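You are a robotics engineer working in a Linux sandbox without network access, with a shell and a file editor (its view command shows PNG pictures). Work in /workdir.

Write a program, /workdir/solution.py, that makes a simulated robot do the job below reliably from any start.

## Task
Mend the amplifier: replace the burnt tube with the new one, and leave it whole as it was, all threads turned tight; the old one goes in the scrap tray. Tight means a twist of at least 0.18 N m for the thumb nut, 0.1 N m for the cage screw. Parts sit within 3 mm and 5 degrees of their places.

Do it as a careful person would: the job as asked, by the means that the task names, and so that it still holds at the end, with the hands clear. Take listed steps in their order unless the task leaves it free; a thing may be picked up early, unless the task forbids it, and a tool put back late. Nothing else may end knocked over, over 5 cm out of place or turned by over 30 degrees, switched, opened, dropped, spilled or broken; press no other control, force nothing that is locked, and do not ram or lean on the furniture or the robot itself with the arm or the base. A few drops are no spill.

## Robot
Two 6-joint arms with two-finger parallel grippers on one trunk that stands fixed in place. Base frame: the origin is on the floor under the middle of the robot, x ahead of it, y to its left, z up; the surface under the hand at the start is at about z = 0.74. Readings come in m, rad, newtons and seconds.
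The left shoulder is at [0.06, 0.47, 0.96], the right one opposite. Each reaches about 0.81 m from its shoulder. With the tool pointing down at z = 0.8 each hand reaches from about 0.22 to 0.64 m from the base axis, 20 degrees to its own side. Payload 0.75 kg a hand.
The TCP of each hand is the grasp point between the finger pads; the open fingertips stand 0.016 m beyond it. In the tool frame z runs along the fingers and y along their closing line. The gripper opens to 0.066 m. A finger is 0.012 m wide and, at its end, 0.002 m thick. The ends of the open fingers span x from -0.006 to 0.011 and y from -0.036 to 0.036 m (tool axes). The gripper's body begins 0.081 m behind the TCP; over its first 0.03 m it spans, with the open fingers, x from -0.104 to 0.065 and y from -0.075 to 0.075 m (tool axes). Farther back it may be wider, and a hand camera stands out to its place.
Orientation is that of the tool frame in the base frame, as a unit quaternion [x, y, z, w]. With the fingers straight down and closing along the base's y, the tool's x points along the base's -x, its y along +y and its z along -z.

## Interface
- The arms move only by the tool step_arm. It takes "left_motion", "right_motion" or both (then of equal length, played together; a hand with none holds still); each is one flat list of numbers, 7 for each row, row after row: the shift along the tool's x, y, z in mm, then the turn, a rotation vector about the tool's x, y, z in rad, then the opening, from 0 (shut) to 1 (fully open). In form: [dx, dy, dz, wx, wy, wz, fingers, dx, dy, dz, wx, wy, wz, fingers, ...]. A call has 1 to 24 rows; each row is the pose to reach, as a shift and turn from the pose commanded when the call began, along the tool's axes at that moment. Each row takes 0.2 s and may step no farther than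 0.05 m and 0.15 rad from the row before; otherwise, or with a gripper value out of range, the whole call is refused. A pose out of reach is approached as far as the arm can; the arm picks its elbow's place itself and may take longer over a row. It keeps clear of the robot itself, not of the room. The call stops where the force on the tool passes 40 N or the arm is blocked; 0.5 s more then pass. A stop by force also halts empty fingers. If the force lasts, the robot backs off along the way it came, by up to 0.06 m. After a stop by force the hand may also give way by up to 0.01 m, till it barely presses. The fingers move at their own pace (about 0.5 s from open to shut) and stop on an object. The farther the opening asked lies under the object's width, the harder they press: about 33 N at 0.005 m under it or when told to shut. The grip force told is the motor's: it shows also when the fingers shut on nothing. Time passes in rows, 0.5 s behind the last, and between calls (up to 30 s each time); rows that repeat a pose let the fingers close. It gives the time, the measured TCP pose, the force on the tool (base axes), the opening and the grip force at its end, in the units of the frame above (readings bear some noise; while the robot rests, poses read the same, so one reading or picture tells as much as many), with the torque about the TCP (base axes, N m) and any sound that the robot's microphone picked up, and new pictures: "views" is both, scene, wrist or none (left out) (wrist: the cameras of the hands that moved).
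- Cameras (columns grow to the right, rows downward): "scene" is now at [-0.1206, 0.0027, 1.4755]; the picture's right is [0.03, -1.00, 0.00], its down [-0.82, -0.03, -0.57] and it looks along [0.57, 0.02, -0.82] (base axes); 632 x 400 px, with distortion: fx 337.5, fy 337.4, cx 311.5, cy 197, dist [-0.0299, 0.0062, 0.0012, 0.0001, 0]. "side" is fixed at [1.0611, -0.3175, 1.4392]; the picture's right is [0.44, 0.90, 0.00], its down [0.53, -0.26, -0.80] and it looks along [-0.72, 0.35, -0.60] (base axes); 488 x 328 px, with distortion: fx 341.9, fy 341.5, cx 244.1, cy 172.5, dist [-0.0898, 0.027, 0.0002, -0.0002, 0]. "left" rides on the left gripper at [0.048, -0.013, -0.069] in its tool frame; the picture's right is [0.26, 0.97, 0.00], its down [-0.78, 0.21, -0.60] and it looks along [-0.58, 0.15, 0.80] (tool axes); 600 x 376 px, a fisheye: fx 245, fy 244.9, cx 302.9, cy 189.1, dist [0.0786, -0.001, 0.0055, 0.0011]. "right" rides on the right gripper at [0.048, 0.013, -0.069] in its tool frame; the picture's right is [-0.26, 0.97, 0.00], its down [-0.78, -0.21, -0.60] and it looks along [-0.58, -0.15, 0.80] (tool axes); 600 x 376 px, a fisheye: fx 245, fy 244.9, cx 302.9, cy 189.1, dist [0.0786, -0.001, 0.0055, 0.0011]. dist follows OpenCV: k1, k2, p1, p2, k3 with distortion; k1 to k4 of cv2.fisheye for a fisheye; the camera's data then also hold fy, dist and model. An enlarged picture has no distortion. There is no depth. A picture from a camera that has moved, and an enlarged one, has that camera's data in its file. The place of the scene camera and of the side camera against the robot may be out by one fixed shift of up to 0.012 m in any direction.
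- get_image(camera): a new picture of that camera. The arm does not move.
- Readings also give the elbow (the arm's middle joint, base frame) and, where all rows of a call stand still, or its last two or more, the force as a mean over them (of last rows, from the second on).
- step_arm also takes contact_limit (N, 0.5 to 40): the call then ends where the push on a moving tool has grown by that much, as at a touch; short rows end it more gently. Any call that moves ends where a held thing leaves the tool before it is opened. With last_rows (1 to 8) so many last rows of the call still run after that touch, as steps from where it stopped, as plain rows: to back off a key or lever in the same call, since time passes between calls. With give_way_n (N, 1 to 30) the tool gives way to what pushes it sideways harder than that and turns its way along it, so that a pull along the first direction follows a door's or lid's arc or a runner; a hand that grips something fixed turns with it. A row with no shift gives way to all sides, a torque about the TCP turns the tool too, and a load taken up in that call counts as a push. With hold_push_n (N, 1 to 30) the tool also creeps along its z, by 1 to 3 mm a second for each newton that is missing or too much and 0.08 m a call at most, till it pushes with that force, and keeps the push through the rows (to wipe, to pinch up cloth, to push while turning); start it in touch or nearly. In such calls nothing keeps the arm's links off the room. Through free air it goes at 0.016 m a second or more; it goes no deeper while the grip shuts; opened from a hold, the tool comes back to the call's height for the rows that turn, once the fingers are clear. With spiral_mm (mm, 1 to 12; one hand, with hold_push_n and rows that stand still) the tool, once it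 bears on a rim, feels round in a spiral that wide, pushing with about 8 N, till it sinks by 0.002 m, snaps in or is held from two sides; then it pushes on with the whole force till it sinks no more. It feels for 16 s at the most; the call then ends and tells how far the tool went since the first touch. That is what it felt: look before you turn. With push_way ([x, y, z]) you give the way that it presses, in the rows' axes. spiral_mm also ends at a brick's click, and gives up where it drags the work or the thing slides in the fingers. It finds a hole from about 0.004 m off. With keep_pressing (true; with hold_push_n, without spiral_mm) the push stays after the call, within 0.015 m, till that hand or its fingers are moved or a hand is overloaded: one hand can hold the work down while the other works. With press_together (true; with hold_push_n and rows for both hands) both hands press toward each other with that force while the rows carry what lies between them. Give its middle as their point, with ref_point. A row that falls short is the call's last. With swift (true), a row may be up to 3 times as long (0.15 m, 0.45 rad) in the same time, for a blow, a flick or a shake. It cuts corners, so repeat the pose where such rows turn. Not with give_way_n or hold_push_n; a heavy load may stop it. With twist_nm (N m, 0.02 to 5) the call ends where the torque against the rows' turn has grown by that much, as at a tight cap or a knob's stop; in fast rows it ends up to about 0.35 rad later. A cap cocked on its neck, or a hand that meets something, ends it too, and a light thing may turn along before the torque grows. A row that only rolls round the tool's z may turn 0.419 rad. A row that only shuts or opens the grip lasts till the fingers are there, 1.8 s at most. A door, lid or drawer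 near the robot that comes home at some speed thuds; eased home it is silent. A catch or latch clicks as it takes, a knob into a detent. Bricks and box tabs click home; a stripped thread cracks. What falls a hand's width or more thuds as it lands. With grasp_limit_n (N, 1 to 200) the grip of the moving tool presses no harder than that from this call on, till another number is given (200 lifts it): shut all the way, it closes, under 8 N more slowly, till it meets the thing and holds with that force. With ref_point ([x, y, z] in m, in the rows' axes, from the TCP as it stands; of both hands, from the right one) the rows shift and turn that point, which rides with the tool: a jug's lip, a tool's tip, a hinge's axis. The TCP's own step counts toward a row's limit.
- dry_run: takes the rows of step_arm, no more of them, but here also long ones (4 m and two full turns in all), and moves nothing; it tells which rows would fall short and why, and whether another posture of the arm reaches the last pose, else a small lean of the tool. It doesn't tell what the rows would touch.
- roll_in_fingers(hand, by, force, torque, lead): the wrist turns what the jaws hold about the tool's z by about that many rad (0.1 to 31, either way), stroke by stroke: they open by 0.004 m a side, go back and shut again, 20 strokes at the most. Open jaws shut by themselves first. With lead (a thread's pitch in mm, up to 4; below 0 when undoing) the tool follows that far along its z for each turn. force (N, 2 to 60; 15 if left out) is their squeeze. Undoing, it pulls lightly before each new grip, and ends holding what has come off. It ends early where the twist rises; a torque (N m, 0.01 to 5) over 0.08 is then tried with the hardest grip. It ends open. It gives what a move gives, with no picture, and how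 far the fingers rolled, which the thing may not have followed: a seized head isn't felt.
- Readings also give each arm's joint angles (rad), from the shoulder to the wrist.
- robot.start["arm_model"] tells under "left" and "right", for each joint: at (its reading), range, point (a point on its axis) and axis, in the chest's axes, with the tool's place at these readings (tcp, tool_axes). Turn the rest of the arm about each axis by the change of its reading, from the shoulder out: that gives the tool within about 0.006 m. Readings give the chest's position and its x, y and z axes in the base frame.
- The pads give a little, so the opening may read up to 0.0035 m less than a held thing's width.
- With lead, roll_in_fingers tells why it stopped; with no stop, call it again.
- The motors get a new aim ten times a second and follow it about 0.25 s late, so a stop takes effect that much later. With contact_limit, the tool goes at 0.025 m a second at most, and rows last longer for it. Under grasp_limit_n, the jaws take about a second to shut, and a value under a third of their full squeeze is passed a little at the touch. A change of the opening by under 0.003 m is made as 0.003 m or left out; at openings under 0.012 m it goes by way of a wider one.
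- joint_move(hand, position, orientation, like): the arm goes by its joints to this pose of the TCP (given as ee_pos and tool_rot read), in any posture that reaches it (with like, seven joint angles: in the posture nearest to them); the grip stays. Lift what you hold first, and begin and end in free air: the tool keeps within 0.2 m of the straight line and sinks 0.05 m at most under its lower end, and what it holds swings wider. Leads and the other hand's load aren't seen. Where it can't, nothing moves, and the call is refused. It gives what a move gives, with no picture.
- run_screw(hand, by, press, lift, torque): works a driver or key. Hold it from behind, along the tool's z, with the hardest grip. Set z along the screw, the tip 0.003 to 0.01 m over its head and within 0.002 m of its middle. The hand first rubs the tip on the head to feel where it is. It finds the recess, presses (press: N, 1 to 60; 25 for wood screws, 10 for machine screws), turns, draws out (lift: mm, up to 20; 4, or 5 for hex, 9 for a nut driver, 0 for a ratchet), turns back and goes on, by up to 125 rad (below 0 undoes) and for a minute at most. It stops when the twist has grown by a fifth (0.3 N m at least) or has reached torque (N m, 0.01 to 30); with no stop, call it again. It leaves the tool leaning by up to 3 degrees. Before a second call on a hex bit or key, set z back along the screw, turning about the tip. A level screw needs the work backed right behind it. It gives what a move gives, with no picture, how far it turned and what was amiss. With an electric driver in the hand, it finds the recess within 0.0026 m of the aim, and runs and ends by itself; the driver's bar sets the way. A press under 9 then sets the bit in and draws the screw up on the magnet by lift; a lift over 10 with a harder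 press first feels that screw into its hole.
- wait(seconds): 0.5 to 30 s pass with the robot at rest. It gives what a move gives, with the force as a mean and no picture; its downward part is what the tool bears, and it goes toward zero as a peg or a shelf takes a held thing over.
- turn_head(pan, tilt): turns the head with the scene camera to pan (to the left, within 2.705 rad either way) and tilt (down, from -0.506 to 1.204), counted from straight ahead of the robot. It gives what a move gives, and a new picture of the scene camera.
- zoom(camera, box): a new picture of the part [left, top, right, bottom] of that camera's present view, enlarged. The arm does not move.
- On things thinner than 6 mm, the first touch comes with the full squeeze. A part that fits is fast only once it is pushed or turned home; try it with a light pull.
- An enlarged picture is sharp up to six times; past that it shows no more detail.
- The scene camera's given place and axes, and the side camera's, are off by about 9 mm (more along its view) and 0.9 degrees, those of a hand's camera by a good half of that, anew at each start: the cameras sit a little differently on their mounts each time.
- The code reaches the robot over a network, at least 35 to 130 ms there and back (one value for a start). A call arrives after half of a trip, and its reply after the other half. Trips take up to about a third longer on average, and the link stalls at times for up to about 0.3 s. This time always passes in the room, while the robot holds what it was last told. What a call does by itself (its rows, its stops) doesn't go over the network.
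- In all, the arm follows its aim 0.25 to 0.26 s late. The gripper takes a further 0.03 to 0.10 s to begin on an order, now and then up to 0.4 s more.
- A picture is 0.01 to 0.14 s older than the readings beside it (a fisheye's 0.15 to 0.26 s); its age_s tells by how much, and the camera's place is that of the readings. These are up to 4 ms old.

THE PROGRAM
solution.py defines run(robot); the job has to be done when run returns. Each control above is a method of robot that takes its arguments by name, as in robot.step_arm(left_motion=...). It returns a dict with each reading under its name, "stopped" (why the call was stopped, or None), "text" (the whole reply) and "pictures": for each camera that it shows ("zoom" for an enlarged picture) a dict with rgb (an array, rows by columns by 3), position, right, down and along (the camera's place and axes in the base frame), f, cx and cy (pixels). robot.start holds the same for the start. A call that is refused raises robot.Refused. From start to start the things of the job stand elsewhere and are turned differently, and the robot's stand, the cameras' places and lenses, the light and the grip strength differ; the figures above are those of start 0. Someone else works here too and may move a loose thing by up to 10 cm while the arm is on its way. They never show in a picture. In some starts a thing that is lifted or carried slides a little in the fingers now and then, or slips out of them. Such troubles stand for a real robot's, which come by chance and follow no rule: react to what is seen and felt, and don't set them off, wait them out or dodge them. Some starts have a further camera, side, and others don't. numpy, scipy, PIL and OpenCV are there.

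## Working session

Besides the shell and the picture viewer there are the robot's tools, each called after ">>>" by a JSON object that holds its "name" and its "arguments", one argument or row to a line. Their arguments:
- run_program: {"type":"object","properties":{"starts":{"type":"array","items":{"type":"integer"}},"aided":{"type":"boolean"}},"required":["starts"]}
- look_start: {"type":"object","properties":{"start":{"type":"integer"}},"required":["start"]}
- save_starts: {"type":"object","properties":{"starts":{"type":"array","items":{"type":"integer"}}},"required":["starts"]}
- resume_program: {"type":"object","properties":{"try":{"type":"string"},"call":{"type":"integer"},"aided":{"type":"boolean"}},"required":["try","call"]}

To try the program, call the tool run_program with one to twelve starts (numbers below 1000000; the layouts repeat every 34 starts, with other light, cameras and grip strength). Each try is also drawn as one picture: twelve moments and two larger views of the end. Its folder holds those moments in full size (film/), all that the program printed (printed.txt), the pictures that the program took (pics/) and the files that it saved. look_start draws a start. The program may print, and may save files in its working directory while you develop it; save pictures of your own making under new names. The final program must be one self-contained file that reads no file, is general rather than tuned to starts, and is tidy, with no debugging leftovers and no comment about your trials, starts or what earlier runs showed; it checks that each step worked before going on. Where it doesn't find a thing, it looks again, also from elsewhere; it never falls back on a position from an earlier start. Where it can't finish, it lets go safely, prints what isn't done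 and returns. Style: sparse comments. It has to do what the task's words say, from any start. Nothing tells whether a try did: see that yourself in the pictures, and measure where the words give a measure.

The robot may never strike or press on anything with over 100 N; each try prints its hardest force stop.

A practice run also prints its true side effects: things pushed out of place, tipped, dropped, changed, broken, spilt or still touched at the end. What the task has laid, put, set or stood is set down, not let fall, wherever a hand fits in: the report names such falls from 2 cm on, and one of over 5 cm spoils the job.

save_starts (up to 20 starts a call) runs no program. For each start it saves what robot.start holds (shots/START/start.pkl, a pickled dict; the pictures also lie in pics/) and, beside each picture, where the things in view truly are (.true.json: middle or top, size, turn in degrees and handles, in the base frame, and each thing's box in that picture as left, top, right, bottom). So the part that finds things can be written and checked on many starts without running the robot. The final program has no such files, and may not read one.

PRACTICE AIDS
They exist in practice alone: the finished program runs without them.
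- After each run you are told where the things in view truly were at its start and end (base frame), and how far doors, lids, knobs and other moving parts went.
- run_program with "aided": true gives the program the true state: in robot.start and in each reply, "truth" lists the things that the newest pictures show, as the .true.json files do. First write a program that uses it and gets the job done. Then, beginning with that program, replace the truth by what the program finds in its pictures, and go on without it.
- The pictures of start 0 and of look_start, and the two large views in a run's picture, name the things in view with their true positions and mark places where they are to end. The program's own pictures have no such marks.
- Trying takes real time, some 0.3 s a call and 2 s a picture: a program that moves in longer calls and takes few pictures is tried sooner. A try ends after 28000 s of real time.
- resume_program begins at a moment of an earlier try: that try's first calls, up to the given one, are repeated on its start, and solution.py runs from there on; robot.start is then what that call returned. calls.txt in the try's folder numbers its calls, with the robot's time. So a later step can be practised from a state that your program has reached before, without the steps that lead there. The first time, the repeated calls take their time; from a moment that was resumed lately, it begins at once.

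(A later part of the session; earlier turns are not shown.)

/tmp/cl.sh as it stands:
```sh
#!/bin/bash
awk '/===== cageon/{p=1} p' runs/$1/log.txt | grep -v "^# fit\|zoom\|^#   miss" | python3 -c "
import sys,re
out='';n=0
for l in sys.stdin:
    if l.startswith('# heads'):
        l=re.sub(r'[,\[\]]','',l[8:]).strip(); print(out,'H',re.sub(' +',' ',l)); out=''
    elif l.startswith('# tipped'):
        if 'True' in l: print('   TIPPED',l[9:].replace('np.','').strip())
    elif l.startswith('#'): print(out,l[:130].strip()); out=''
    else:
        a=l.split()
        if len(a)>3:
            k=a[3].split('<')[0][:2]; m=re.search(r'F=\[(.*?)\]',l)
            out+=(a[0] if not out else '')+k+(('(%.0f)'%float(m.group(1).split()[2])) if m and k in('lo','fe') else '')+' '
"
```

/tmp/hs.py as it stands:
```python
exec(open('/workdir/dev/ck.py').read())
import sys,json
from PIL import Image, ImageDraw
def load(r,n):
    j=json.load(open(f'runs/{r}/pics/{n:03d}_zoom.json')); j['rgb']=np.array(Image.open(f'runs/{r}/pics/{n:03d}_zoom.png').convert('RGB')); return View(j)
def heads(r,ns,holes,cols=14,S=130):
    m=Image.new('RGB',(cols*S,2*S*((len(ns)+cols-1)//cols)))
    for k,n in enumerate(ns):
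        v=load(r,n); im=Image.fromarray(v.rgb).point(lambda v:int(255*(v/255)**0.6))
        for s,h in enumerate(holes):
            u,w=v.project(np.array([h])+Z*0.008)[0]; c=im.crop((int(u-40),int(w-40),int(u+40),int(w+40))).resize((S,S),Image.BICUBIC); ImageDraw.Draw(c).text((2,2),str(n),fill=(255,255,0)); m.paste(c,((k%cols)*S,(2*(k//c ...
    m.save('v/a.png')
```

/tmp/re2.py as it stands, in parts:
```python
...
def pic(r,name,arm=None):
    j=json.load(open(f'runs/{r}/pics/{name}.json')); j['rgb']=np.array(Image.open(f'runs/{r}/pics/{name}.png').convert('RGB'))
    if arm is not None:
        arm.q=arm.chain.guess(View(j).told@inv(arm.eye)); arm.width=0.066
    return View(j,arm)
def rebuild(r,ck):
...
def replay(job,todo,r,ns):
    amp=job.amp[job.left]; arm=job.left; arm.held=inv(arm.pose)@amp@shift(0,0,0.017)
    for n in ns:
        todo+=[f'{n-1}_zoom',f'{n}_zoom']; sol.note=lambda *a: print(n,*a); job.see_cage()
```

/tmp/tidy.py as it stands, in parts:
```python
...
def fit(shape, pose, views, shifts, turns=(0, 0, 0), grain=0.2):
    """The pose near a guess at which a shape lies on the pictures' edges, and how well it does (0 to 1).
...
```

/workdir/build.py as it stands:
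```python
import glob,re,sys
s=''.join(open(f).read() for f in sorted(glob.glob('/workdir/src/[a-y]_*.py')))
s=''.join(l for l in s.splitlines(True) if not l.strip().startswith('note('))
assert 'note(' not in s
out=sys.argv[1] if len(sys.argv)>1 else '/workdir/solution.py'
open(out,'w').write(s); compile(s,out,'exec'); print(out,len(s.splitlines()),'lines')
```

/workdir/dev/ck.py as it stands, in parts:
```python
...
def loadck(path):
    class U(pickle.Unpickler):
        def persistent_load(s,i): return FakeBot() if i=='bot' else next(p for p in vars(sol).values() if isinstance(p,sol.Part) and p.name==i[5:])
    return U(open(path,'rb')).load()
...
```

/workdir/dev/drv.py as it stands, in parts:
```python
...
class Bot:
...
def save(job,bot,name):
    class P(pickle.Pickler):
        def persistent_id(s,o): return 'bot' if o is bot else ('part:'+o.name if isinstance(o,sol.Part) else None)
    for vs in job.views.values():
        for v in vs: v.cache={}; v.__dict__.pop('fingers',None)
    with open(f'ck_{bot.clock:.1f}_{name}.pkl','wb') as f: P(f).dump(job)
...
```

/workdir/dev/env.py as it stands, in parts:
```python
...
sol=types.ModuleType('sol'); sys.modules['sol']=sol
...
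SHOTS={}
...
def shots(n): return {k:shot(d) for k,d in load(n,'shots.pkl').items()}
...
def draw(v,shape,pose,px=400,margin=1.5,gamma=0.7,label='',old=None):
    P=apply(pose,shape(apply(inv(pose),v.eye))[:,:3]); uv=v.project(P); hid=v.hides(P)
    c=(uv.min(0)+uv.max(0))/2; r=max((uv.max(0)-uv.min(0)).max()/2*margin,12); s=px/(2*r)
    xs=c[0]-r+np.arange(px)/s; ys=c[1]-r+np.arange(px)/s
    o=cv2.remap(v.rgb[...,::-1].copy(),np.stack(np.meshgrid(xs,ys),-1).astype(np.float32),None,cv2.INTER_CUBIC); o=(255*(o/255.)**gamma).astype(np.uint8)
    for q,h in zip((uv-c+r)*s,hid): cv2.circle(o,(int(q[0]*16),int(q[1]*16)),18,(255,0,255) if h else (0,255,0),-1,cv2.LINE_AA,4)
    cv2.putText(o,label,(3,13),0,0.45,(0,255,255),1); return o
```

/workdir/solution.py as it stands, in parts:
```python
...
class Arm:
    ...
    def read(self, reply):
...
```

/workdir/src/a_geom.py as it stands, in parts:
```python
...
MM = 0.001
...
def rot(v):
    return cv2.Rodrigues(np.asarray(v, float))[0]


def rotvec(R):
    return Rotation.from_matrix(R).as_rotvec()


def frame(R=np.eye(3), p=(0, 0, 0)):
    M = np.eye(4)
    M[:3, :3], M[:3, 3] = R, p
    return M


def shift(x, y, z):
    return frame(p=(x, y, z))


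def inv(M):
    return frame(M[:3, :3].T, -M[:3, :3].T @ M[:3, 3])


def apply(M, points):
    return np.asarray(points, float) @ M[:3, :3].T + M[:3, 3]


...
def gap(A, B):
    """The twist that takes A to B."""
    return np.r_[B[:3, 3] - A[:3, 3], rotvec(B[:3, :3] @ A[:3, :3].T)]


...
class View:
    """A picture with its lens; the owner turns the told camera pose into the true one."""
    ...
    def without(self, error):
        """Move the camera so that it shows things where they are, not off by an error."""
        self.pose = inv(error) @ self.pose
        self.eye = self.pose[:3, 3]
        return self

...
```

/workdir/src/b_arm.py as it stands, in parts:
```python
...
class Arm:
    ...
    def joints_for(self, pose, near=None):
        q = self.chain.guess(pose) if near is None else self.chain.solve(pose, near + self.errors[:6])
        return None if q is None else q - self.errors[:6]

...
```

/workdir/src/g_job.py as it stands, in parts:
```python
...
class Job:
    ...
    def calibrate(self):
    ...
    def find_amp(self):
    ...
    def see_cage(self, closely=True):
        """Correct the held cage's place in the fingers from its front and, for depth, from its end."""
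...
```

View /workdir/v/a.png

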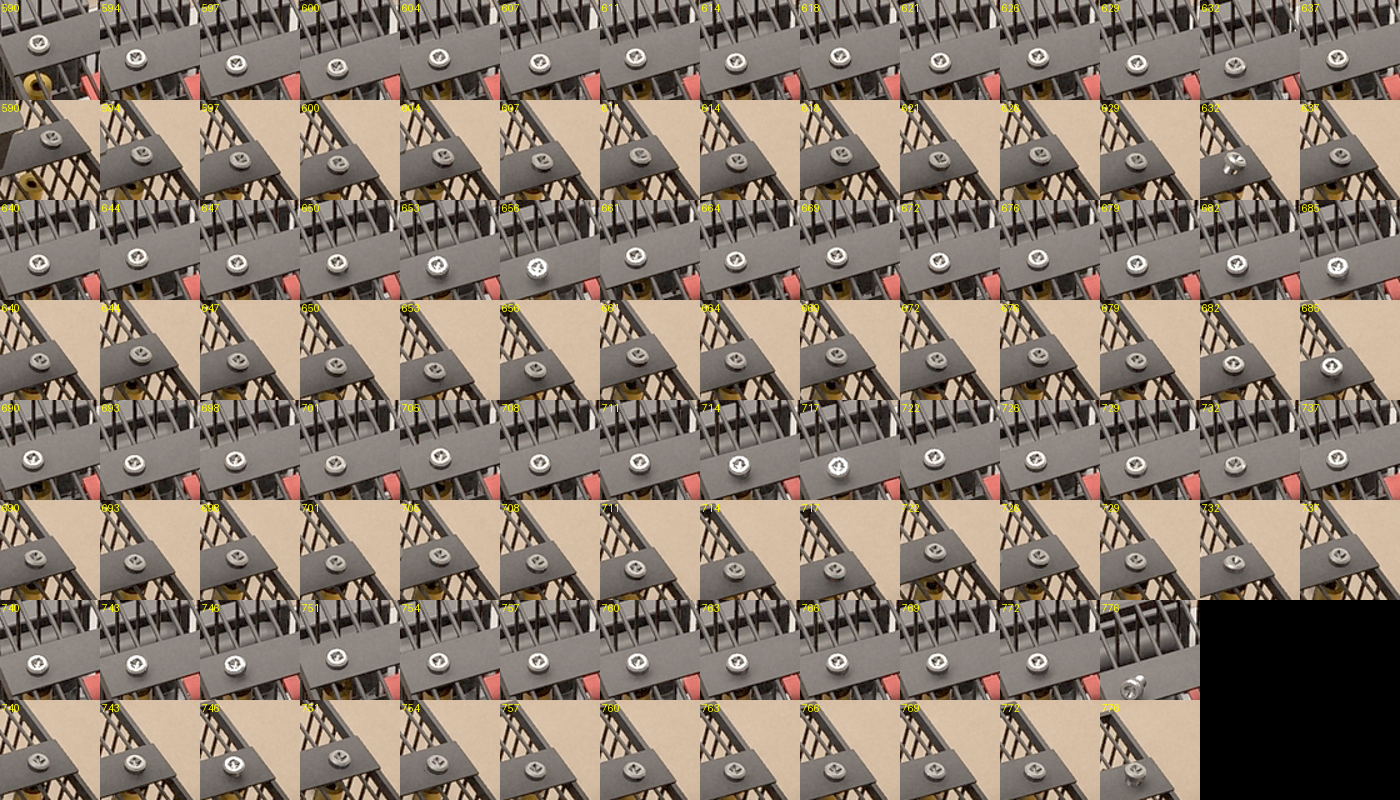

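```bash
cd /workdir && for n in 059_zoom 062_zoom 063_zoom 054_right; do md5sum runs/102_start650/pics/$n.png runs/109_start650/pics/$n.png; cat runs/102_start650/pics/$n.json | cut -c1-120; echo; cat runs/109_start650/pics/$n.json | cut -c1-120; echo; done; sed -n '/def calibrate/,/def find_amp/p' src/g_job.py; grep -n "def without" -A8 src/a_geom.py; cat dev/ck.py
cat > dev/sol_seat.py <<'EOF'
exec(open('/workdir/dev/drv.py').read())
def run(robot):
    global LOG,BOT
    LOG=open('log.txt','w'); os.makedirs('f',exist_ok=True); bot=BOT=Bot(robot)
    job=bot.job=sol.Job(bot)
    job.calibrate(); save(job,bot,'cal'); job.find_amp(); save(job,bot,'amp')
    pickle.dump(SHOTS,open('shots.pkl','wb')); pickle.dump(FITS,open('fits.pkl','wb'))
EOF
cp dev/sol_seat.py solution.py
```

```text
753a8c4843ab3153c39d712dce922c31  runs/102_start650/pics/059_zoom.png
caedda247e9762786bb0c1984f0f0a93  runs/109_start650/pics/059_zoom.png
{"position": [0.5182, -0.0875, 1.0071], "right": [-0.8085, -0.516, -0.2829], "down": [-0.4733, 0.2845, 0.8337], "along":

{"position": [0.5186, -0.0881, 1.0068], "right": [-0.811, -0.5132, -0.2808], "down": [-0.4696, 0.2849, 0.8357], "along":

e20c399c933b969ac2fe4832aaa68103  runs/102_start650/pics/062_zoom.png
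254b0b0ab6d91be1a6611b0bf5c7b7df  runs/109_start650/pics/062_zoom.png
{"position": [-0.1193, 0.042, 1.4892], "right": [0.4315, -0.9021, 0.0], "down": [-0.6528, -0.3122, -0.6902], "along": [0

{"position": [-0.1193, 0.042, 1.4892], "right": [0.4315, -0.9021, 0.0], "down": [-0.6528, -0.3122, -0.6902], "along": [0

477ca8cdcd7dd84ba4b5b050e118abfc  runs/102_start650/pics/063_zoom.png
d19c621a9d55c26bf141d49bc6b942a0  runs/109_start650/pics/063_zoom.png
{"position": [-0.1193, 0.042, 1.4892], "right": [0.4315, -0.9021, 0.0], "down": [-0.6528, -0.3122, -0.6902], "along": [0

{"position": [-0.1193, 0.042, 1.4892], "right": [0.4315, -0.9021, 0.0], "down": [-0.6528, -0.3122, -0.6902], "along": [0

53b2245581f9dcde5e9e36667ff3094c  runs/102_start650/pics/054_right.png
5ac8fdbd9b5ad91057cf341a515d9ccc  runs/109_start650/pics/054_right.png
{"position": [0.4289, -0.2386, 1.1229], "right": [-0.7563, 0.3999, 0.5178], "down": [0.6541, 0.4435, 0.6127], "along": [

{"position": [0.4284, -0.2381, 1.1231], "right": [-0.7577, 0.3999, 0.5158], "down": [0.6524, 0.4444, 0.6139], "along": [

    def calibrate(self):
        cell, views = self.cell, []
        for arm in cell.arms:
            cell.anchor(arm, arm.q + arm.sag(arm.q))
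        for k in range(len(CALIBRATION_POSES)):
            paths = {}
            for arm, index in zip(cell.arms, (k, k - 7)):
                x, y, z, yaw, *lean = CALIBRATION_POSES[index]
                paths[arm] = arm.route(frame(down(arm.sign * yaw, (arm.sign * lean[0], lean[1], 0)), (x, arm.sign * y, z)))
            cell.play(paths, hold=3)
            for arm in cell.arms:
                if arm.adrift:
                    cell.anchor(arm, arm.q + arm.sag(arm.q))
                views.append(cell.look(arm))
        self.views = {arm: [view for view in views if view.owner is arm] for arm in cell.arms}
        masks = {arm: own_parts(own) for arm, own in self.views.items()}
        if fit_errors(cell.arms, views, pair_up(views, [features(view, masks[view.owner]) for view in views])) < 1500:
            raise Trouble('the pictures have too little in common')

    def rest(self, arm):
        arm.travel(frame(down(-0.5 * arm.sign), (0.3, 0.38 * arm.sign, 1.06)), HIGH + 0.03)

    def survey(self, arm):
        """New pictures of a hand's side of the table."""
        self.rest(self.right if arm is self.left else self.left)
        if arm.held is None:
            arm.set_grip(OPEN)
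        views = []
        for x, y, yaw in SURVEY_POSES:
            upright = down(arm.sign * yaw)
            arm.travel(arm.leaned(frame(rot(upright[:, 1] * 0.3) @ upright, (x, arm.sign * y, 1.05))), HIGH + 0.03, hold=2)
            views.append(self.cell.look(arm))
        if arm.held is None:
            self.views[arm] = views
        return views

    def find_amp(self):
201:    def without(self, error):
202-        """Move the camera so that it shows things where they are, not off by an error."""
203-        self.pose = inv(error) @ self.pose
204-        self.eye = self.pose[:3, 3]
205-        return self
206-
207-    @property
208-    def grey(self):
209-        return cv2.cvtColor(self.rgb, cv2.COLOR_RGB2GRAY).astype(np.float32)
exec(open('/workdir/dev/drv.py').read())
class FakeBot:
    pass
def loadck(path):
    class U(pickle.Unpickler):
        def persistent_load(s,i): return FakeBot() if i=='bot' else next(p for p in vars(sol).values() if isinstance(p,sol.Part) and p.name==i[5:])
    return U(open(path,'rb')).load()
def tabim(job):
    t=job.tables[job.left]
    im=np.dstack([np.nan_to_num(t.bright,nan=-2)*100+150]*3).clip(0,255).astype(np.uint8); im[t.room==0,2]=200; im=cv2.resize(im,None,fx=2,fy=2,interpolation=cv2.INTER_NEAREST)
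    px=lambda p: tuple(int(v) for v in ((p[:2]-t.origin)/t.pitch*2)[::-1])
    for part,M in job.parked.items(): cv2.polylines(im,[np.array([px(p) for p in apply(M,np.array([(1,1,0),(1,-1,0),(-1,-1,0),(-1,1,0)])*part.size*MM/2)])],True,(0,255,0),2)
    pts=t.points(TABLE+0.03)
    for b in job.obstacles(job.left):
        c=np.array([[clearance(p[None],[b]) for p in row[::2]] for row in pts[::2]])
        m=cv2.resize((c<=0).astype(np.uint8),im.shape[1::-1],interpolation=cv2.INTER_NEAREST); cs=cv2.findContours(m,cv2.RETR_LIST,cv2.CHAIN_APPROX_SIMPLE)[0]; cv2.drawContours(im,cs,-1,(255,0,255),1)
    cv2.circle(im,px(job.left.chain.points[1]),6,(255,0,0),-1)
    return im[::-1,::-1]
sol.fit=_fit; fit=_fit; LOG=open('/dev/null','w')
```

>>> {"name": "run_program", "arguments": {
  "starts": [650]
}}

```text
start 650: the program ran to its end; ended at 96 s after 53 calls; force stops 0; side effects: none; picture: runs/110_start650/film.png
truly, at the start (base frame, m): tube retainer bar middle [0.336, 0.172, 0.879], turned -45.0 degrees; tube cage middle [0.353, 0.155, 0.873], turned -45.0 degrees; rectifier tube middle [0.4, 0.108, 0.838], turned -45.0 degrees; tube middle [0.361, 0.146, 0.842], turned -45.0 degrees; tube middle [0.339, 0.005, 0.755], turned 88.0 degrees; thumb nut middle [0.336, 0.172, 0.893], turned -45.0 degrees; cage screw middle [0.276, 0.231, 0.916], turned -45.0 degrees; cage screw middle [0.429, 0.078, 0.916], turned -45.0 degrees; burnt tube middle [0.31, 0.197, 0.842], turned -45.0 degrees; scrap top [0.609, -0.059, 0.744], turned -55.0 degrees; tube power amplifier middle [0.378, 0.18, 0.829], turned -45.0 degrees; leaflet middle [0.655, 0.282, 0.873], turned -35.0 degrees; cross screwdriver middle [0.525, 0.034, 0.755], turned 48.0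 degrees; scrap tray middle [0.609, -0.059, 0.756], turned -55.0 degrees
truly, at the end (base frame, m): tube retainer bar middle [0.336, 0.172, 0.879], turned -45.0 degrees; tube cage middle [0.353, 0.155, 0.873], turned -45.0 degrees; rectifier tube middle [0.4, 0.108, 0.838], turned -45.0 degrees; tube middle [0.361, 0.146, 0.842], turned -45.0 degrees; tube middle [0.339, 0.005, 0.755], turned 88.0 degrees; thumb nut middle [0.336, 0.172, 0.893], turned -45.0 degrees; cage screw middle [0.276, 0.231, 0.916], turned -45.0 degrees; cage screw middle [0.429, 0.078, 0.916], turned -45.0 degrees; burnt tube middle [0.31, 0.197, 0.842], turned -45.0 degrees; scrap top [0.609, -0.059, 0.744], turned -55.0 degrees; tube power amplifier middle [0.378, 0.18, 0.829], turned -45.0 degrees; leaflet middle [0.655, 0.282, 0.873], turned -35.0 degrees
```

```bash
cd /workdir && cp old/solution_109.py solution.py; sed -n '/def thread_of/,/def do_screw/p' src/g_job.py; grep -v "head_shape" runs/110_start650/log.txt | tail -12 | cut -c1-200; grep "^# seat" runs/103_start650/log.txt; grep -n "self.amp\[[a-z.]*\] =\|self.amp =\|self.amp, " src/g_job.py; /tmp/cl.sh 103_start650 | cut -c1-140 | head -30
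```

```text
cp: error copying 'old/solution_109.py' to 'solution.py': No space left on device
sed: couldn't flush stdout: No space left on device
cut: write error: No space left on device
grep: write error: No space left on device
grep: write error: No space left on device
head: write error: No space left on device
```

```bash
cd /workdir && cat src/d_fit.py | sed -n 1,121p; sed -n '/^def held_cage/,/^def /p' src/e_find.py; sed -n '/^class View/,/def without/p' src/a_geom.py
```

```text
<any output was lost: the command ran, but nothing it printed to stdout or stderr could be saved (most likely the disk is full: No space left on device)>
```

```bash
cd /workdir && df -h /workdir /tmp 2>&1 | tail -3; du -sh /workdir/* /tmp/bash_jobs* 2>/dev/null | sort -h | tail -6; ls -l solution.py
```

```text
<any output was lost: the command ran, but nothing it printed to stdout or stderr could be saved (most likely the disk is full: No space left on device)>
```

```bash
cd /workdir && rm -rf runs/0[0-8][0-9]_start*/f runs/0[0-8][0-9]_start*/shots.pkl; df -h /workdir /tmp | tail -3; du -sh /workdir/* /tmp/bash_jobs* 2>/dev/null | sort -h | tail -6; ls -l solution.py old/solution_109.py; wc -l src/*.py | tail -1
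```

```text
Filesystem      Size  Used Avail Use% Mounted on
/dev/vda        252G   71G   11G  88% /
/dev/vda        252G   71G   11G  88% /
1.3M	/workdir/start0
2.5M	/workdir/old
19M	/workdir/v
33M	/workdir/dev
143M	/workdir/shots
69G	/workdir/runs
-rw-r--r-- 1 agent agent 119508 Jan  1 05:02 old/solution_109.py
-rw-r--r-- 1 agent agent      0 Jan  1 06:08 solution.py
  2407 total
```

```bash
cd /workdir && cp old/solution_109.py solution.py && python build.py /tmp/check.py && cmp /tmp/check.py solution.py && echo same; du -shc runs/109_* | tail -1
sed -n '/def thread_of/,/def do_screw/p' src/g_job.py; grep -v "head_shape" runs/110_start650/log.txt | tail -8 | cut -c1-200; grep "^# seat" runs/103_start650/log.txt; grep -n "self.amp\[[a-z.]*\] =\|self.amp =\|self.amp, " src/g_job.py; /tmp/cl.sh 103_start650 | cut -c1-140 | head -24
```

```text
/tmp/check.py 2391 lines
same
761M	total
    def thread_of(self, post):
        """Bring the better placed hand over a screw."""
        rise = self.threads[post].rise if post in self.threads else 0.0
        lean = lambda arm: norm(arm.leaned(frame(DOWN, (self.amp[arm] @ POSTS[post])[:3, 3] + TIPS))[:2, 2]) + 1e-3 * (arm.sign > 0) * (2 * post - 1)
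        arm = min(self.cell.arms, key=lean)
        self.rest(self.right if arm is self.left else self.left)
        for attempt in range(5):
            arm.set_grip(0.04)
            head = self.look_round(arm, screw_shape, self.amp[arm] @ POSTS[post] @ shift(0, 0, rise), 4, 0.008)
            note('head', None if head is None else (head - self.tight.get(post, head))[:3, 3] * 1000)
            if head is not None and norm((head - self.tight.setdefault(post, head))[:2, 3]) < 1.6 * MM:
                break
            if rise < 0.005 or attempt == 4:
                raise Trouble('a cage screw does not stand in its hole')
            for roll in (-0.8, 0.8):
                self.threads[post].stand_up(roll + 0.6 * attempt - 0.9)
        thread = self.threads[post] = Thread(arm, head[:3, 3] - Z * rise, SCREW, 0.004, rise)
        thread.feel_seat()
        return thread

    def undo_screw(self, post, spare=0.4):
        thread = self.thread_of(post)
        thread.undo(TURNS + spare - thread.rise / PITCH)
        self.check_rise(thread, screw_shape, self.tight[post], TURNS * PITCH)

    def do_screw(self, post):
48 82.1 r set_grip<end_view<note_seat n=1 tip=[ 425.3 -162.1 1055.9] tilt=[-22.1  22.6] q6=-0.699 bend=0.67 w=66.0 sq=0 F=[-6.  -3.4 -0.5] 
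49 85.9 r go<travel<end_view n=16 tip=[488.7 -10.1 948.1] tilt=[-0.7 28.1] q6=-1.809 bend=0.52 w=66.0 sq=0 F=[30.6 23.8  4.6] 
50 85.9 zoom zoom<end_view<note_seat 
51 90.9 r go<travel<rest n=21 tip=[ 300.6 -378.5 1043.7] tilt=[0.1 0.1] q6=-0.165 bend=1.72 w=66.0 sq=0 F=[12.4  6.2  5.3] 
52 90.9 zoom zoom<front_view<note_seat 
# seat (0.846022292971611, 0.8189375317758985) [-7.0288  3.7785 -9.6834  0.9241  4.0509  5.8189]
53 90.9 zoom zoom<front_view<note_seat 
# seat (0.8407726519637637, 0.825146852268113) [ 0.2014  0.0998 -0.4125 -0.2425 -1.4423 -0.7902]
# seat (0.8458979494041867, 0.8197002907594045) [ -6.858    4.178  -10.2347   1.2143   3.3299   6.4151]
# seat (0.842838027411037, 0.8258216347959306) [-0.2647  0.0253 -0.2153  0.0837 -0.0369  1.429 ]
26:        self.views, self.amp, self.tables, self.threads, self.tight, self.grips, self.homes, self.parked = ({} for _ in range(8))
76:            self.amp[arm] = fit(cage_shape, amp, views, (6, 6, 5), (0, 0, 2), 0.7)[0] if len(views) > 1 else amp
94:            self.amp, self.tight = ({key: move @ pose for key, pose in known.items()} for known in (self.amp, self.tight))
 # ===== cageon
592go se go lo ro lo ro lo al se go pl lo(7) se go go go  H 1.63 1.9 -0.7 137.6 -2.1 -7.7 146.6 2. 1.4 0.9 frame 1.3 -2.6 137.6 1.2 -6.0 146
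610go se go  H 1.65 -0.6 -6.1 40.1 -1.1 -3.0 32.1 1.5 -4.4 -1. frame -2.5 -6.9 40.2 -2.6 -3.6 32.2
615pl lo(3)  H 1.08 1.2 -2.1 17.5 -1.0 -0.2 17.7 0.1 -0. -0.4 frame 0.2 -0.9 17.5 0.3 0.3 17.7
619pl lo(3)  H 1.65 -0.1 -0.3 16.2 0.2 -0.8 16.4 -0.1 0.2 0.2 frame -1.1 0.8 16.2 -1.0 -0.1 16.4
623lo(3)  H 1.64 0.4 -0.5 11.6 0.8 -0.7 12.2 -0.1 0.3 0.1 frame -0.6 0.6 11.6 -0.6 0.0 12.2
626lo(3)  H 1.65 0.1 -0.4 8.4 0.7 -0.7 9.1 0. 0.2 0. frame -0.5 0.5 8.4 -0.4 0.3 9.1
629lo(3)  H 1.65 -0.0 0.4 5.4 -0.1 -0.3 6.3 0. 0.3 0. frame -1.1 0.2 5.4 -1.0 -0.0 6.3
632lo(16)  H 1.57 1.4 4.4 -0.1 4.0 4.2 -0.3 -0.2 0.1 0.2 frame -0.7 0.5 -0.1 -0.6 -0.2 -0.3
```

```bash
cd /workdir && sed -n 1,100p src/d_fit.py; sed -n '/^def held_cage/,/^def /p' src/e_find.py; sed -n '/^class View/,/def without/p' src/a_geom.py
```

```text
# ---------------------------------------------------------------- fitting outlines to pictures

# Colour of the inner side of an edge against its outer side; ANY takes every edge.
ANY, LIGHT, DARK = np.zeros(3), np.ones(3) / 3, -np.ones(3) / 3
RED, YELLOW = np.array([1.0, -0.7, -0.3]), np.array([0.3, 0.7, -1.0])


def marks(points, along, outward, tone):
    """Rows of point (given in mm), direction, outward side and tone."""
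    return np.hstack(np.broadcast_arrays(np.asarray(points) * MM, along, outward, tone))


def ring(radius, z, tone=ANY, centre=(0, 0), facing=None, count=36):
    """A circle about z; with facing, only the half toward that direction."""
    angles = np.arange(count) * 2 * np.pi / count
    out = np.c_[np.cos(angles), np.sin(angles), np.zeros(count)]
    if facing is not None:
        out = out[out @ unit(facing * [1, 1, 0]) > 0.15]
    return marks(out * radius + [*centre, z], np.cross(Z, out), out, tone)


def edge(a, b, outward=Z, tone=ANY, count=10):
    return marks(np.linspace(a, b, count), unit(np.subtract(b, a)), outward, tone)


def oblong(length, width, z, tone=ANY, centre=(0, 0), count=14):
    corner = lambda i, j: np.array([centre[0] + i * length / 2, centre[1] + j * width / 2, z])
    short = max(3, int(count * width / length))
    return np.vstack([edge(corner(-0.94, s), corner(0.94, s), s * Y, tone, count) for s in (1, -1)]
                     + [edge(corner(s, -0.85), corner(s, 0.85), s * X, tone, short) for s in (1, -1)])


def walls(radius, low, high, eye, tone=ANY, count=8):
    """The two outlines of a cylinder about z."""
    half = np.arccos(min(0.99, radius * MM / norm(eye[:2])))
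    sides = [level(heading(eye) + s * half) for s in (1, -1)]
    return np.vstack([edge(out * radius + Z * low, out * radius + Z * high, out, tone, count) for out in sides])


def dome(radius, z, eye, tone=ANY, count=28):
    """The outline of the upper half of a ball."""
    sight = eye / MM - Z * z
    near = radius / norm(sight)
    rim = ring(1 / MM, 0, count=count)[:, :3] @ rot(swing(Z, sight)).T
    out = rim * np.sqrt(1 - near ** 2) + unit(sight) * near
    return marks(out * radius + Z * z, np.cross(unit(sight), rim), rim, tone)[out[:, 2] > -0.05]


def slopes(view, blur):
    """Steps of log colour along columns and rows."""
    blur = 2 ** (np.round(2 * np.log2(max(blur, 1.0))) / 2)
    if blur not in view.cache:
        shrink = max(1, int(blur / 2))
        image = np.log(view.rgb.astype(np.float32) + 14)
        height, width = np.array(image.shape[:2]) // shrink
        image = cv2.resize(image[:height * shrink, :width * shrink], (width, height), interpolation=cv2.INTER_AREA)
        image = cv2.GaussianBlur(image, None, blur / shrink) * np.float32(2.5 * blur / shrink / 8)
        view.cache = {blur: (shrink, cv2.Sobel(image, -1, 1, 0), cv2.Sobel(image, -1, 0, 1))}
    return view.cache[blur]


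def profiles(shape, pose, view, blur, offsets):
    """Edge strength across each mark of a shape, and how far a twist of the pose moves the mark."""
    eye = apply(inv(pose), view.eye)
    rows = shape(eye)
    points, tone = rows[:, :3], rows[:, 9:]
    see = lambda p: view.project(apply(pose, p))
    uv = see(points)
    along = unit(see(points + 1e-5 * rows[:, 3:6]) - uv)
    across = along[:, ::-1] * [1, -1]
    across *= np.where(((see(points + 1e-5 * rows[:, 6:9]) - uv) * across).sum(1) < 0, -1, 1)[:, None]
    scale = view.focal[0] / norm(points - eye)
    J = np.stack([((see(points + 1e-5 * e) - uv) * across).sum(1) for e in np.eye(3)], 1) / 1e-5 / scale[:, None]
    J = np.c_[J, np.cross(points, J)]
    spots = uv[:, None] + across[:, None] * (scale[:, None] * offsets)[..., None]
    shrink, *images = slopes(view, blur * np.median(scale))
    gx, gy = (view.sample(image, (spots + 0.5) / shrink - 0.5) for image in images)
    normal, skew = (gx * d[:, :1, None] + gy * d[:, 1:, None] for d in (-across, along))
    toned = np.einsum('nkc,nc->nk', normal, tone) - np.abs(np.einsum('nkc,nc->nk', skew, tone))
    strength = np.where(tone.any(1)[:, None], toned, (norm(normal) - norm(skew)) / 1.7).clip(0)
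    shown = view.inside(uv) & ~view.hides(apply(pose, points))
    return (strength / (strength + 0.12) * view.inside(spots))[shown], J[shown]


def fit(shape, pose, views, shifts, turns=(0, 0, 0), grain=0.2):
    """The pose near a guess at which a shape lies on the pictures' edges, and how well it does (0 to 1).

    The search goes as far as shifts (mm) and turns (degrees) along the shape's own axes.
    """
    limits = np.r_[np.multiply(shifts, MM), np.radians(turns)]
    size = norm(shape(apply(inv(pose), views[0].eye))[:, :3]).max()
    levers = np.array([1, 1, 1, size, size, size])
    random, total, spread = np.random.default_rng(0), np.zeros(6), limits.copy()
    blur = max((spread * levers).max() / 10, grain * MM)
    for last in range(20):
        step = blur / 2
        count = int(min(norm(spread * levers) / step, 40)) + 2
        found = [profiles(shape, pose, v, blur, np.arange(-count, count + 1) * step) for v in views]
def held_cage(guess, view):
    """The cage near a guess in a picture of its front, and how well its screw heads agree.

    Bars and rims repeat, so the bright heads tell which is which.
    """
    found = []
    for step in (0, 1, -1, 2, -2, 3, -3):
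        pose = fit(cage_frame_shape, guess @ shift(0, 0, step * 0.008), [view], (14, 0, 6), (0, 6, 0), 0.7)[0]
        pose = fit(cage_face_shape, pose, [view], (BARS / 2, 0, 2), (0, 1, 0), 0.6)[0]
        found += [(sum(screw_heads(M, view)[1]), M) for M in (pose @ shift(k * BARS * MM, 0, 0) for k in range(-2, 3))]
        merit, best = max(found, key=lambda pair: pair[0] - 6 * norm((pair[1] - guess)[:3, 3]))
        if merit > 1.15:
            break
    return fit(cage_face_shape, best, [view], (2, 0, 2), (0.6, 1, 1), 0.4)[0], merit


class Table(Plan):
    """Brightness, redness and yellowness of a level plane in one camera, each against the bare table."""

    def __init__(self, views, amp, z=TABLE, tint=None):
        super().__init__((0.1, 0.76), (-0.66, 0.78), 0.003)
        self.z = z
        u, v, _ = np.moveaxis(apply(inv(amp), self.points(z)), -1, 0)
        out = np.maximum(np.abs(u) - 0.14, np.abs(v - 0.036) - 0.095)
        self.amp, self.out = out < 0.004, out
        band = (out > 0.02) & (out < 0.3) & (v < 0.13) & (self.xy[..., 0] > 0.2)
        mix = np.array([[1 / 3, 1, 0], [1 / 3, -1, 1], [1 / 3, 0, -1]], np.float32)
        maps = np.stack([self.paint(view, z) @ mix for view in views])
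        self.tint = np.nanmedian(maps[:, band, 1:], (0, 1)) if tint is None else tint
        maps[..., 1:] -= self.tint
        for colours in maps:
            plain = band & (norm(colours[..., 1:]) < 0.06)
            colours[..., 0] -= np.median(colours[plain, 0]) if plain.sum() > 200 else np.nan
        self.bright, self.red, self.yellow = np.moveaxis(middle(maps), -1, 0)

    @cached_property
    def tray(self):
        """The yellow tray with what lies in it."""
        return ndimage.binary_closing(ndimage.binary_opening(self.yellow > 0.4), np.ones((3, 3)), 8)

    @cached_property
    def room(self):
        """How far each spot is from the nearest one that is not bare table."""
        bare = (np.abs(self.bright + 0.07) < 0.37) & (self.red + self.yellow > -0.15) & (np.maximum(self.red, self.yellow) < 0.13)
        bare = ndimage.median_filter(bare, 5) & ~self.amp
        # The floor can have the table's colour, so the table's outline is that of the even patches round the amplifier.
        patches = ndimage.label(bare & ~(ndimage.gaussian_gradient_magnitude(self.bright, 1.2) > 0.035) & (self.out < 0.32))[0]
        top = np.isin(patches, patches[(self.out < 0.1) & (patches > 0)]).astype(np.uint8)
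        top = cv2.fillConvexPoly(top, cv2.convexHull(cv2.findNonZero(top)), 1)
        return ndimage.distance_transform_edt(np.pad(bare & (top > 0), 1))[1:-1, 1:-1] * self.pitch

    def free_spots(self, length, width, yaws, margin, step=5):
        """Poses at which an oblong (mm) lies on bare table, and the room that is left round it."""
        cover = np.stack(np.meshgrid(np.linspace(-length, length, 11), np.linspace(-width, width, 5), 0), -1).reshape(-1, 3) * MM / 2
        middles = self.points(self.z)[::step, ::step][self.room[::step, ::step] > width * MM / 2 + margin]
        for yaw in yaws:
            rooms = self.at(self.room, middles[:, None] + cover @ rot(Z * yaw).T).min(1)
            yield from ((flat_pose(*p, yaw), room) for p, room in zip(middles, rooms) if room > margin)

    def oblongs(self, inner, outer, length, width, count=4):
        """Where an oblong (mm) covers most of one map while a band round it covers most of another."""
        reach = int((np.hypot(length, width) / 2 + 14) * MM / self.pitch)
        grid = np.stack(np.mgrid[-reach:reach + 1, -reach:reach + 1], -1) * self.pitch / MM
        yaws, scores = np.arange(0, np.pi, np.pi / 36), []
        for yaw in yaws:
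            out = np.max(np.abs(grid @ rot(Z * yaw)[:2, :2]) - [length / 2, width / 2], -1)
            scores.append(np.prod([cv2.filter2D(image.astype(np.float32), -1, part / part.sum(), borderType=cv2.BORDER_CONSTANT)
                                   for image, part in ((inner, out <= 0), (outer, (out > 5) & (out < 14)))], 0))
        score, yaw, found = np.max(scores, 0), yaws[np.argmax(scores, 0)], []
        while len(found) < count and score.max() > 0.2:
            best = np.unravel_index(score.argmax(), score.shape)
            found.append(flat_pose(*self.xy[best], self.z, yaw[best]))
            score[norm(self.xy - self.xy[best]) < 0.4 * length * MM + 0.01] = 0
        return found


def sight(shape, pose, views, reach, top, grain=0.2):
class View:
    """A picture with its lens; the owner turns the told camera pose into the true one."""

    tube = None

    def __init__(self, picture, owner=None):
        self.rgb = picture['rgb']
        self.size = np.array(self.rgb.shape[1::-1])
        self.focal = np.array([picture['f'], picture.get('fy', picture['f'])])
        self.centre = np.array([picture['cx'], picture['cy']])
        self.model, self.dist = picture.get('model'), picture.get('dist')
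        axes = np.array([picture['right'], picture['down'], picture['along']]).T
        self.told = frame(square_up(axes), picture['position'])
        self.owner = owner
        if owner:
            self.joints, self.opening = owner.q.copy(), owner.width
        self.cache = {}
        self.update()

    def update(self):
        self.pose = self.owner.camera_pose(self) if self.owner else self.told
        self.eye = self.pose[:3, 3]
        self.tool = self.owner.pose_at(self.joints) if self.owner else None

    def without(self, error):
```

```bash
cd /workdir && grep -n "cage_f\|^# seat" runs/110_start650/log.txt | head -3; cat > /tmp/t4.py <<'EOF'
exec(open('/tmp/re2.py').read())
S=pickle.load(open('runs/110_start650/shots.pkl','rb')); F=pickle.load(open('runs/110_start650/fits.pkl','rb'))
j110=loadck(_g.glob('runs/110_start650/ck_*_amp.pkl')[0]); j103=loadck(_g.glob('runs/103_start650/ck_*_amp.pkl')[0])
f=[x for x in F if x['name']=='cage_frame_shape'][0]; tool=S[f['views'][0]]['tool']
Q=j110.right.joints_for(tool); print('Q',Q)
for x in F:
    if x['name'].startswith('cage_f') and x['views']==f['views']: print(x['name'],(gap(x['guess'],x['pose'])*1000).round(1),round(x['merit'],2))
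def show(n,j):
    amp=j.amp[j.left]; print(n,'amp',(amp[:3,3]*1000).round(1),'endErr',((inv(amp)@j.end_error@amp)[:3,3]*1000).round(1),np.degrees(rotvec((inv(amp)@j.end_error@amp)[:3,:3])).round(1),'headErr',((inv(amp)@j.head_error@amp)[:3,3]*1000).round(1),'holes',(apply(inv(amp),j.holes)*1000).round(1).tolist())
show('110',j110); show('103',j103)
_pic=pic
def pic(r,name,arm=None):
    if arm is None or 'zoom' not in name: return _pic(r,name,arm)
    j=json.load(open(f'runs/{r}/pics/{name}.json')); j['rgb']=np.array(Image.open(f'runs/{r}/pics/{name}.png').convert('RGB'))
    arm.q=Q.copy(); arm.width=0.066
    return View(j,arm)
r='109_start650'
job,todo=rebuild(r,'103_start650'); show('109 trueQ',job)
replay(job,todo,r,[590,594,597,600,647,650,653,656,711,714,717])
pickle.dump((job.end_error,job.head_error),open('/tmp/err650.pkl','wb'))
EOF
python /tmp/t4.py 2>&1 | sed 's/[][,]//g; s/  */ /g' | cut -c1-220
```

```text
572:# seat (0.846022292971611, 0.8189375317758985) [-7.0288  3.7785 -9.6834  0.9241  4.0509  5.8189]
1072:# seat (0.8407726519637637, 0.825146852268113) [ 0.2014  0.0998 -0.4125 -0.2425 -1.4423 -0.7902]
Q 0.7 0.8 0.7 0.4 1.3 -1.8
cage_frame_shape -2.9 0.2 0.4 -9.8 5.7 -5.6 0.54
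cage_face_shape 0.1 -0. -0.2 3.8 -5.1 1.2 0.51
110 amp 348.8 152.8 918.8 endErr -3.1 1.5 0.8 -0.3 -0.2 -0.2 headErr -7.6 -2. -10.1 holes -107.7 -0.2 0.0 108.1 0.2 0.0
103 amp 348.9 152.4 919.2 endErr -3.4 1.9 0.5 -0.3 -0.1 -0.2 headErr -8. -2. -10.4 holes -107.7 0.2 0.0 108.3 0.3 0.0
109 trueQ amp 348.8 152.5 919.1 endErr -3.2 2.3 0.9 -0.4 -0.1 -0.1 headErr -7.9 -2. -10.3 holes -107.8 -0.1 0.0 108.2 0.2 0.0
590 heads 1.63 -1.4 -5.7 35.4 1.3 -3.4 33.3 0. -0.8 -0.2 frame 0.2 -4.7 0.3 -4.3
594 heads 1.64 -2.5 -5.1 24.2 -3.1 -5.1 24.6 0.1 0.1 -0.4 frame -3.0 -5.1 -3.0 -3.9
597 heads 1.66 -2.3 -4.8 19.0 -3.1 -5.0 20.3 0.3 0.2 -0.4 frame -3.0 -4.9 -3.0 -3.9
600 heads 1.64 0.1 0.8 8.2 1.4 0.5 9.6 0.2 0.3 0.4 frame 1.1 1.9 1.2 0.0
647 heads 1.65 0.6 2.3 9.6 1.3 1.1 11.5 0.4 0.3 0.3 frame -0.4 3.5 -0.3 1.9
650 heads 1.64 1.1 3.5 8.0 0.3 0.4 8.4 0.2 -0. 0.5 frame -0.3 3.7 -0.2 1.5
653 heads 1.65 1.0 3.5 6.7 0.0 -0.1 5.7 0.4 -0.7 0.5 frame -0.2 3.1 -0.1 1.0
656 heads 1.65 0.7 2.2 5.4 0.1 0.1 5.2 0.5 -0.5 0.3 frame -0.2 2.4 -0.2 0.9
711 heads 1.67 2.3 3.7 7.6 0.6 0.6 6.1 -0.1 -0.5 0.5 frame 1.1 3.3 1.1 1.2
714 heads 1.65 1.8 3.4 7.1 0.0 -0.0 4.2 -0.2 -0.9 0.5 frame 1.4 2.9 1.4 0.6
717 heads 1.64 1.2 3.0 6.0 0.1 0.1 4.1 0. -0.7 0.5 frame 1.2 2.7 1.2 0.5
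```

```bash
cd /workdir && sed -n 100,121p src/d_fit.py; grep -n "" runs/109_start650/calls.txt | awk -F'[: ]' '$2>=540 && $2<=600 {printf "%s%s(%s) ", $2, substr($5,1,2), $3}'; echo; cat >> /tmp/t4.py <<'EOF'
print('perturbed')
amp=job.amp[job.left]; arm=job.left; rng=np.random.default_rng(1)
for n,z in ((597,0.012),(600,0.009),(653,0.0065),(714,0.006)):
    for k in range(5):
        d=np.r_[rng.normal(0,1.5,3)*MM]
        arm.held=inv(arm.pose)@amp@shift(0,0,z)@frame(rot(rng.normal(0,0.008,3)),d)
        todo+=[f'{n-1}_zoom',f'{n}_zoom']; sol.note=lambda *a: print(n,(d*1000).round(1),*a); job.see_cage()
EOF
sed -i 's/^replay(job,todo,r,\[590.*//' /tmp/t4.py; python /tmp/t4.py 2>&1 | sed 's/[][,]//g; s/  */ /g' | cut -c1-220 | tail -21
```

```text
        found = [profiles(shape, pose, v, blur, np.arange(-count, count + 1) * step) for v in views]
        strength, J = (np.concatenate(part) for part in zip(*found))
        if len(J) < 12:
            return pose, 0.0
        table, base = strength.ravel().astype(np.float32), np.arange(len(J)) * (2 * count + 1)

        def merit(twists):
            at = np.clip(twists @ J.T / step + count, 0, 2 * count - 1e-3).astype(np.float32)
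            index = at.astype(int)
            part = at - index
            return (table[base + index] * (1 - part) + table[base + index + 1] * part).mean(1)

        twists = np.vstack([np.zeros(6), random.uniform(-1, 1, (250 * np.count_nonzero(limits), 6)) * spread])
        for noise in (0.3, 0.2, 0.12, 0.07, 0.04, 0.02):
            cost = 0.015 * (((total + twists) / (limits + 1e-12)) ** 2).sum(1) - merit(twists)
            best = twists[np.argsort(cost)[:20]]
            twists = np.vstack([best, np.repeat(best, 15, 0) + noise * spread * random.normal(size=(300, 6))])
        pose, total = pose @ frame(rot(best[0, 3:]), best[0, :3]), total + best[0]
        if blur <= grain * MM and last:
            return pose, float(merit(best[:1])[0])
        spread = np.minimum(limits, 4 * blur / levers)
        blur = max(blur / 2, grain * MM)
540zo(982.6) 541st(984.6) 542st(985.8) 543zo(985.9) 544zo(986.0) 545st(987.5) 546zo(987.6) 547zo(987.7) 548st(989.1) 549zo(989.2) 550zo(989.3) 551st(991.6) 552st(992.8) 553zo(993.0) 554zo(993.0) 555st(994.5) 556zo(994.6) 557zo(994.7) 558st(997.0) 559st(998.2) 560zo(998.3) 561zo(998.5) 562st(1000.0) 563zo(1000.1) 564zo(1000.2) 565st(1002.5) 566st(1003.7) 567zo(1003.8) 568zo(1003.9) 569st(1005.4) 570zo(1005.5) 571zo(1005.6) 572st(1007.9) 573st(1009.1) 574zo(1009.2) 575zo(1009.3) 576st(1010.8) 577zo(1010.9) 578zo(1011.0) 579st(1012.5) 580zo(1012.6) 581zo(1012.7) 582st(1014.8) 583st(1016.6) 584st(1017.8) 585zo(1017.9) 586zo(1018.0) 587st(1019.4) 588zo(1019.5) 589zo(1019.6) 590st(1021.9) 591st(1023.1) 592zo(1023.2) 593zo(1023.3) 594st(1024.8) 595zo(1024.9) 596zo(1025.0) 597st(1026.4) 598zo(1026.5) 599zo(1026.6) 600st(1027.9) 
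perturbed
597 0.5 1.2 0.5 heads 1.65 -0.1 1.2 10.7 1.9 0.5 12.6 0.4 0.3 0.4 frame 1.0 1.6 1.1 -0.0
597 -0.8 0.9 0.5 heads 1.66 -0.1 1.1 10.8 1.8 0.5 12.7 0.3 0.4 0.4 frame 1.2 1.7 1.2 -0.1
597 -1.1 -0.2 -0.7 heads 1.66 0.1 1.6 10.2 1.7 0.3 12.9 0.4 0.6 0.4 frame 1.0 1.8 1.0 -0.2
597 -1.2 -0.4 0. heads 1.66 0.0 1.4 10.5 1.8 0.4 12.7 0.3 0.5 0.4 frame 1.1 1.6 1.1 -0.1
597 -4.1 -2.8 -0.3 heads 1.66 -0.0 1.4 10.4 1.9 0.4 12.6 0.4 0.5 0.4 frame 1.0 1.6 1.0 -0.1
600 3.2 -1.7 -0.6 heads 1.64 0.1 0.9 8.1 1.4 0.5 9.7 0.2 0.4 0.4 frame 1.1 1.9 1.2 -0.0
600 -0.8 -2.5 0.3 heads 1.64 0.1 0.8 8.3 1.4 0.6 9.5 0.1 0.3 0.4 frame 1.1 1.8 1.1 0.1
600 -0.1 -1.4 -0.1 heads 1.64 0.1 0.8 8.4 1.4 0.6 9.5 0.1 0.3 0.4 frame 1.2 1.8 1.2 0.0
600 0.9 1.3 0.5 heads 1.64 0.1 0.7 8.4 1.5 0.7 9.5 0.1 0.3 0.4 frame 1.1 1.7 1.1 0.1
600 1.3 -1.6 1.4 heads 1.64 0.1 0.8 8.4 1.5 0.8 9.5 0.1 0.3 0.4 frame 1.1 1.7 1.2 0.0
653 0.1 0.4 -1.5 heads 1.65 1.2 3.8 6.3 0.0 -0.0 5.6 0.3 -0.6 0.5 frame -0.2 3.3 -0.1 1.0
653 0.4 1.1 -2.5 heads 1.65 1.1 4.0 6.2 0.1 0.0 5.7 0.4 -0.6 0.5 frame -0.1 3.4 -0.1 1.1
653 -1.2 1.1 0.4 heads 1.65 1.1 3.7 6.4 0.0 -0.0 5.5 0.4 -0.7 0.5 frame -0.1 3.2 -0.1 1.1
653 -0.2 -0.7 1.2 heads 1.65 1.1 3.7 6.5 -0.0 -0.0 5.6 0.3 -0.7 0.5 frame -0.1 3.2 -0.1 1.1
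653 1.3 1. -1. heads 1.65 1.0 3.3 6.9 0.0 -0.1 5.5 0.4 -0.9 0.4 frame -0.2 3.0 -0.2 1.1
714 1.3 0.4 -0.1 heads 1.65 1.9 3.5 6.8 0.1 -0.0 4.2 -0.1 -0.8 0.5 frame 1.3 2.9 1.3 0.6
714 -0.2 0. -2.1 heads 1.64 1.8 3.5 6.9 0.1 -0.0 4.2 -0.1 -0.9 0.5 frame 1.3 3.0 1.3 0.6
714 -0.2 1. 1.8 heads 1.65 1.8 3.3 7.0 0.1 0.0 4.1 -0.2 -0.9 0.5 frame 1.3 2.8 1.3 0.5
714 2.6 -0.2 -1. heads 1.64 1.9 3.6 6.7 0.1 0.0 4.2 -0.1 -0.8 0.6 frame 1.3 3.0 1.3 0.6
714 0.1 0. -1.1 heads 1.64 1.8 3.5 6.9 0.1 0.0 4.2 -0.1 -0.9 0.6 frame 1.3 3.0 1.3 0.6
```

```bash
cd /workdir && python - <<'EOF'
s=open('/tmp/t4.py').read()
s=s[:s.index("print('perturbed')")]
s+='''
amp=job.amp[job.left]; rng=np.random.default_rng(1)
for rr in ('109_start650','102_start650'):
    view=pic(rr,'059_zoom',job.right)
    for k in range(8):
        g=job.amp[job.right]@frame(rot(Z*rng.normal(0,0.004)),rng.normal(0,0.8,3)*MM)
        c,m1=fit(cage_frame_shape,g,[view],(7,7,7),(2,1,2),0.6); c2,m2=fit(cage_face_shape,c,[view],(2,2,2),(1,1,1),0.3)
        E=inv(amp)@c2; print(rr[:3],round(m1,2),round(m2,3),(apply(E,[(-0.108,0,0),(0.108,0,0)])*1000-[(-108,0,0),(108,0,0)]).round(1).tolist(),np.degrees(rotvec(E[:3,:3])).round(2))
np.set_printoptions(precision=2)
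a=draw(view,cage_face_shape,c2,700); v2=pic(r,'652_zoom',job.right).without(job.end_error)
job.left.held=inv(job.left.pose)@amp@shift(0,0,0.006); todo+=['652_zoom','653_zoom']; sol.note=lambda *a:None; M=job.see_cage()
b=draw(v2,cage_face_shape,M,700); h=min(a.shape[0],b.shape[0]); cv2.imwrite('v/a.png',np.hstack([a[:h],b[:h]]))
'''
open('/tmp/t5.py','w').write(s)
EOF
rm -f v/a.png; python /tmp/t5.py 2>&1 | sed 's/[][,]//g; s/  */ /g' | cut -c1-220 | tail -17
```

```text
109 trueQ amp 348.8 152.5 919.1 endErr -3.2 2.3 0.9 -0.4 -0.1 -0.1 headErr -7.9 -2. -10.3 holes -107.8 -0.1 0.0 108.2 0.2 0.0
109 0.55 0.516 -2.9 2.4 0.8 -2.9 2.1 1.1 -0.4 -0.1 -0.1
109 0.53 0.516 -3.1 2.3 0.8 -3.1 2.1 1.1 -0.4 -0.1 -0.1
109 0.53 0.507 -2.0 2.2 1.6 -2.0 2.0 1.6 -0.6 -0. -0. 
109 0.55 0.517 -3.2 2.5 0.5 -3.2 2.0 1.1 -0.3 -0.2 -0.1
109 0.53 0.523 -3.1 2.5 0.5 -3.1 2.1 1.1 -0.4 -0.2 -0.1
109 0.54 0.524 -3.0 2.5 0.5 -3.0 2.0 1.2 -0.3 -0.2 -0.1
109 0.53 0.516 -3.2 2.3 0.8 -3.2 2.1 0.9 -0.5 -0. -0.1
109 0.55 0.519 -3.1 2.4 0.7 -3.1 2.0 1.2 -0.4 -0.1 -0.1
102 0.54 0.523 -3.5 2.5 0.4 -3.5 2.0 1.2 -0.3 -0.2 -0.1
102 0.54 0.515 -3.1 2.5 0.7 -3.1 1.9 1.3 -0.4 -0.2 -0.1
102 0.55 0.525 -3.3 2.5 0.5 -3.3 2.0 1.2 -0.4 -0.2 -0.1
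102 0.54 0.513 -3.6 2.4 0.5 -3.6 2.0 1.0 -0.4 -0.1 -0.1
102 0.55 0.524 -3.3 2.5 0.6 -3.3 2.0 1.1 -0.4 -0.1 -0.1
102 0.53 0.524 -3.3 2.4 0.5 -3.3 2.0 1.3 -0.3 -0.2 -0.1
102 0.55 0.53 -3.2 2.2 0.7 -3.2 1.9 1.4 -0.4 -0.2 -0.1
102 0.56 0.527 -3.2 2.5 0.6 -3.2 1.9 1.3 -0.3 -0.2 -0.1
```

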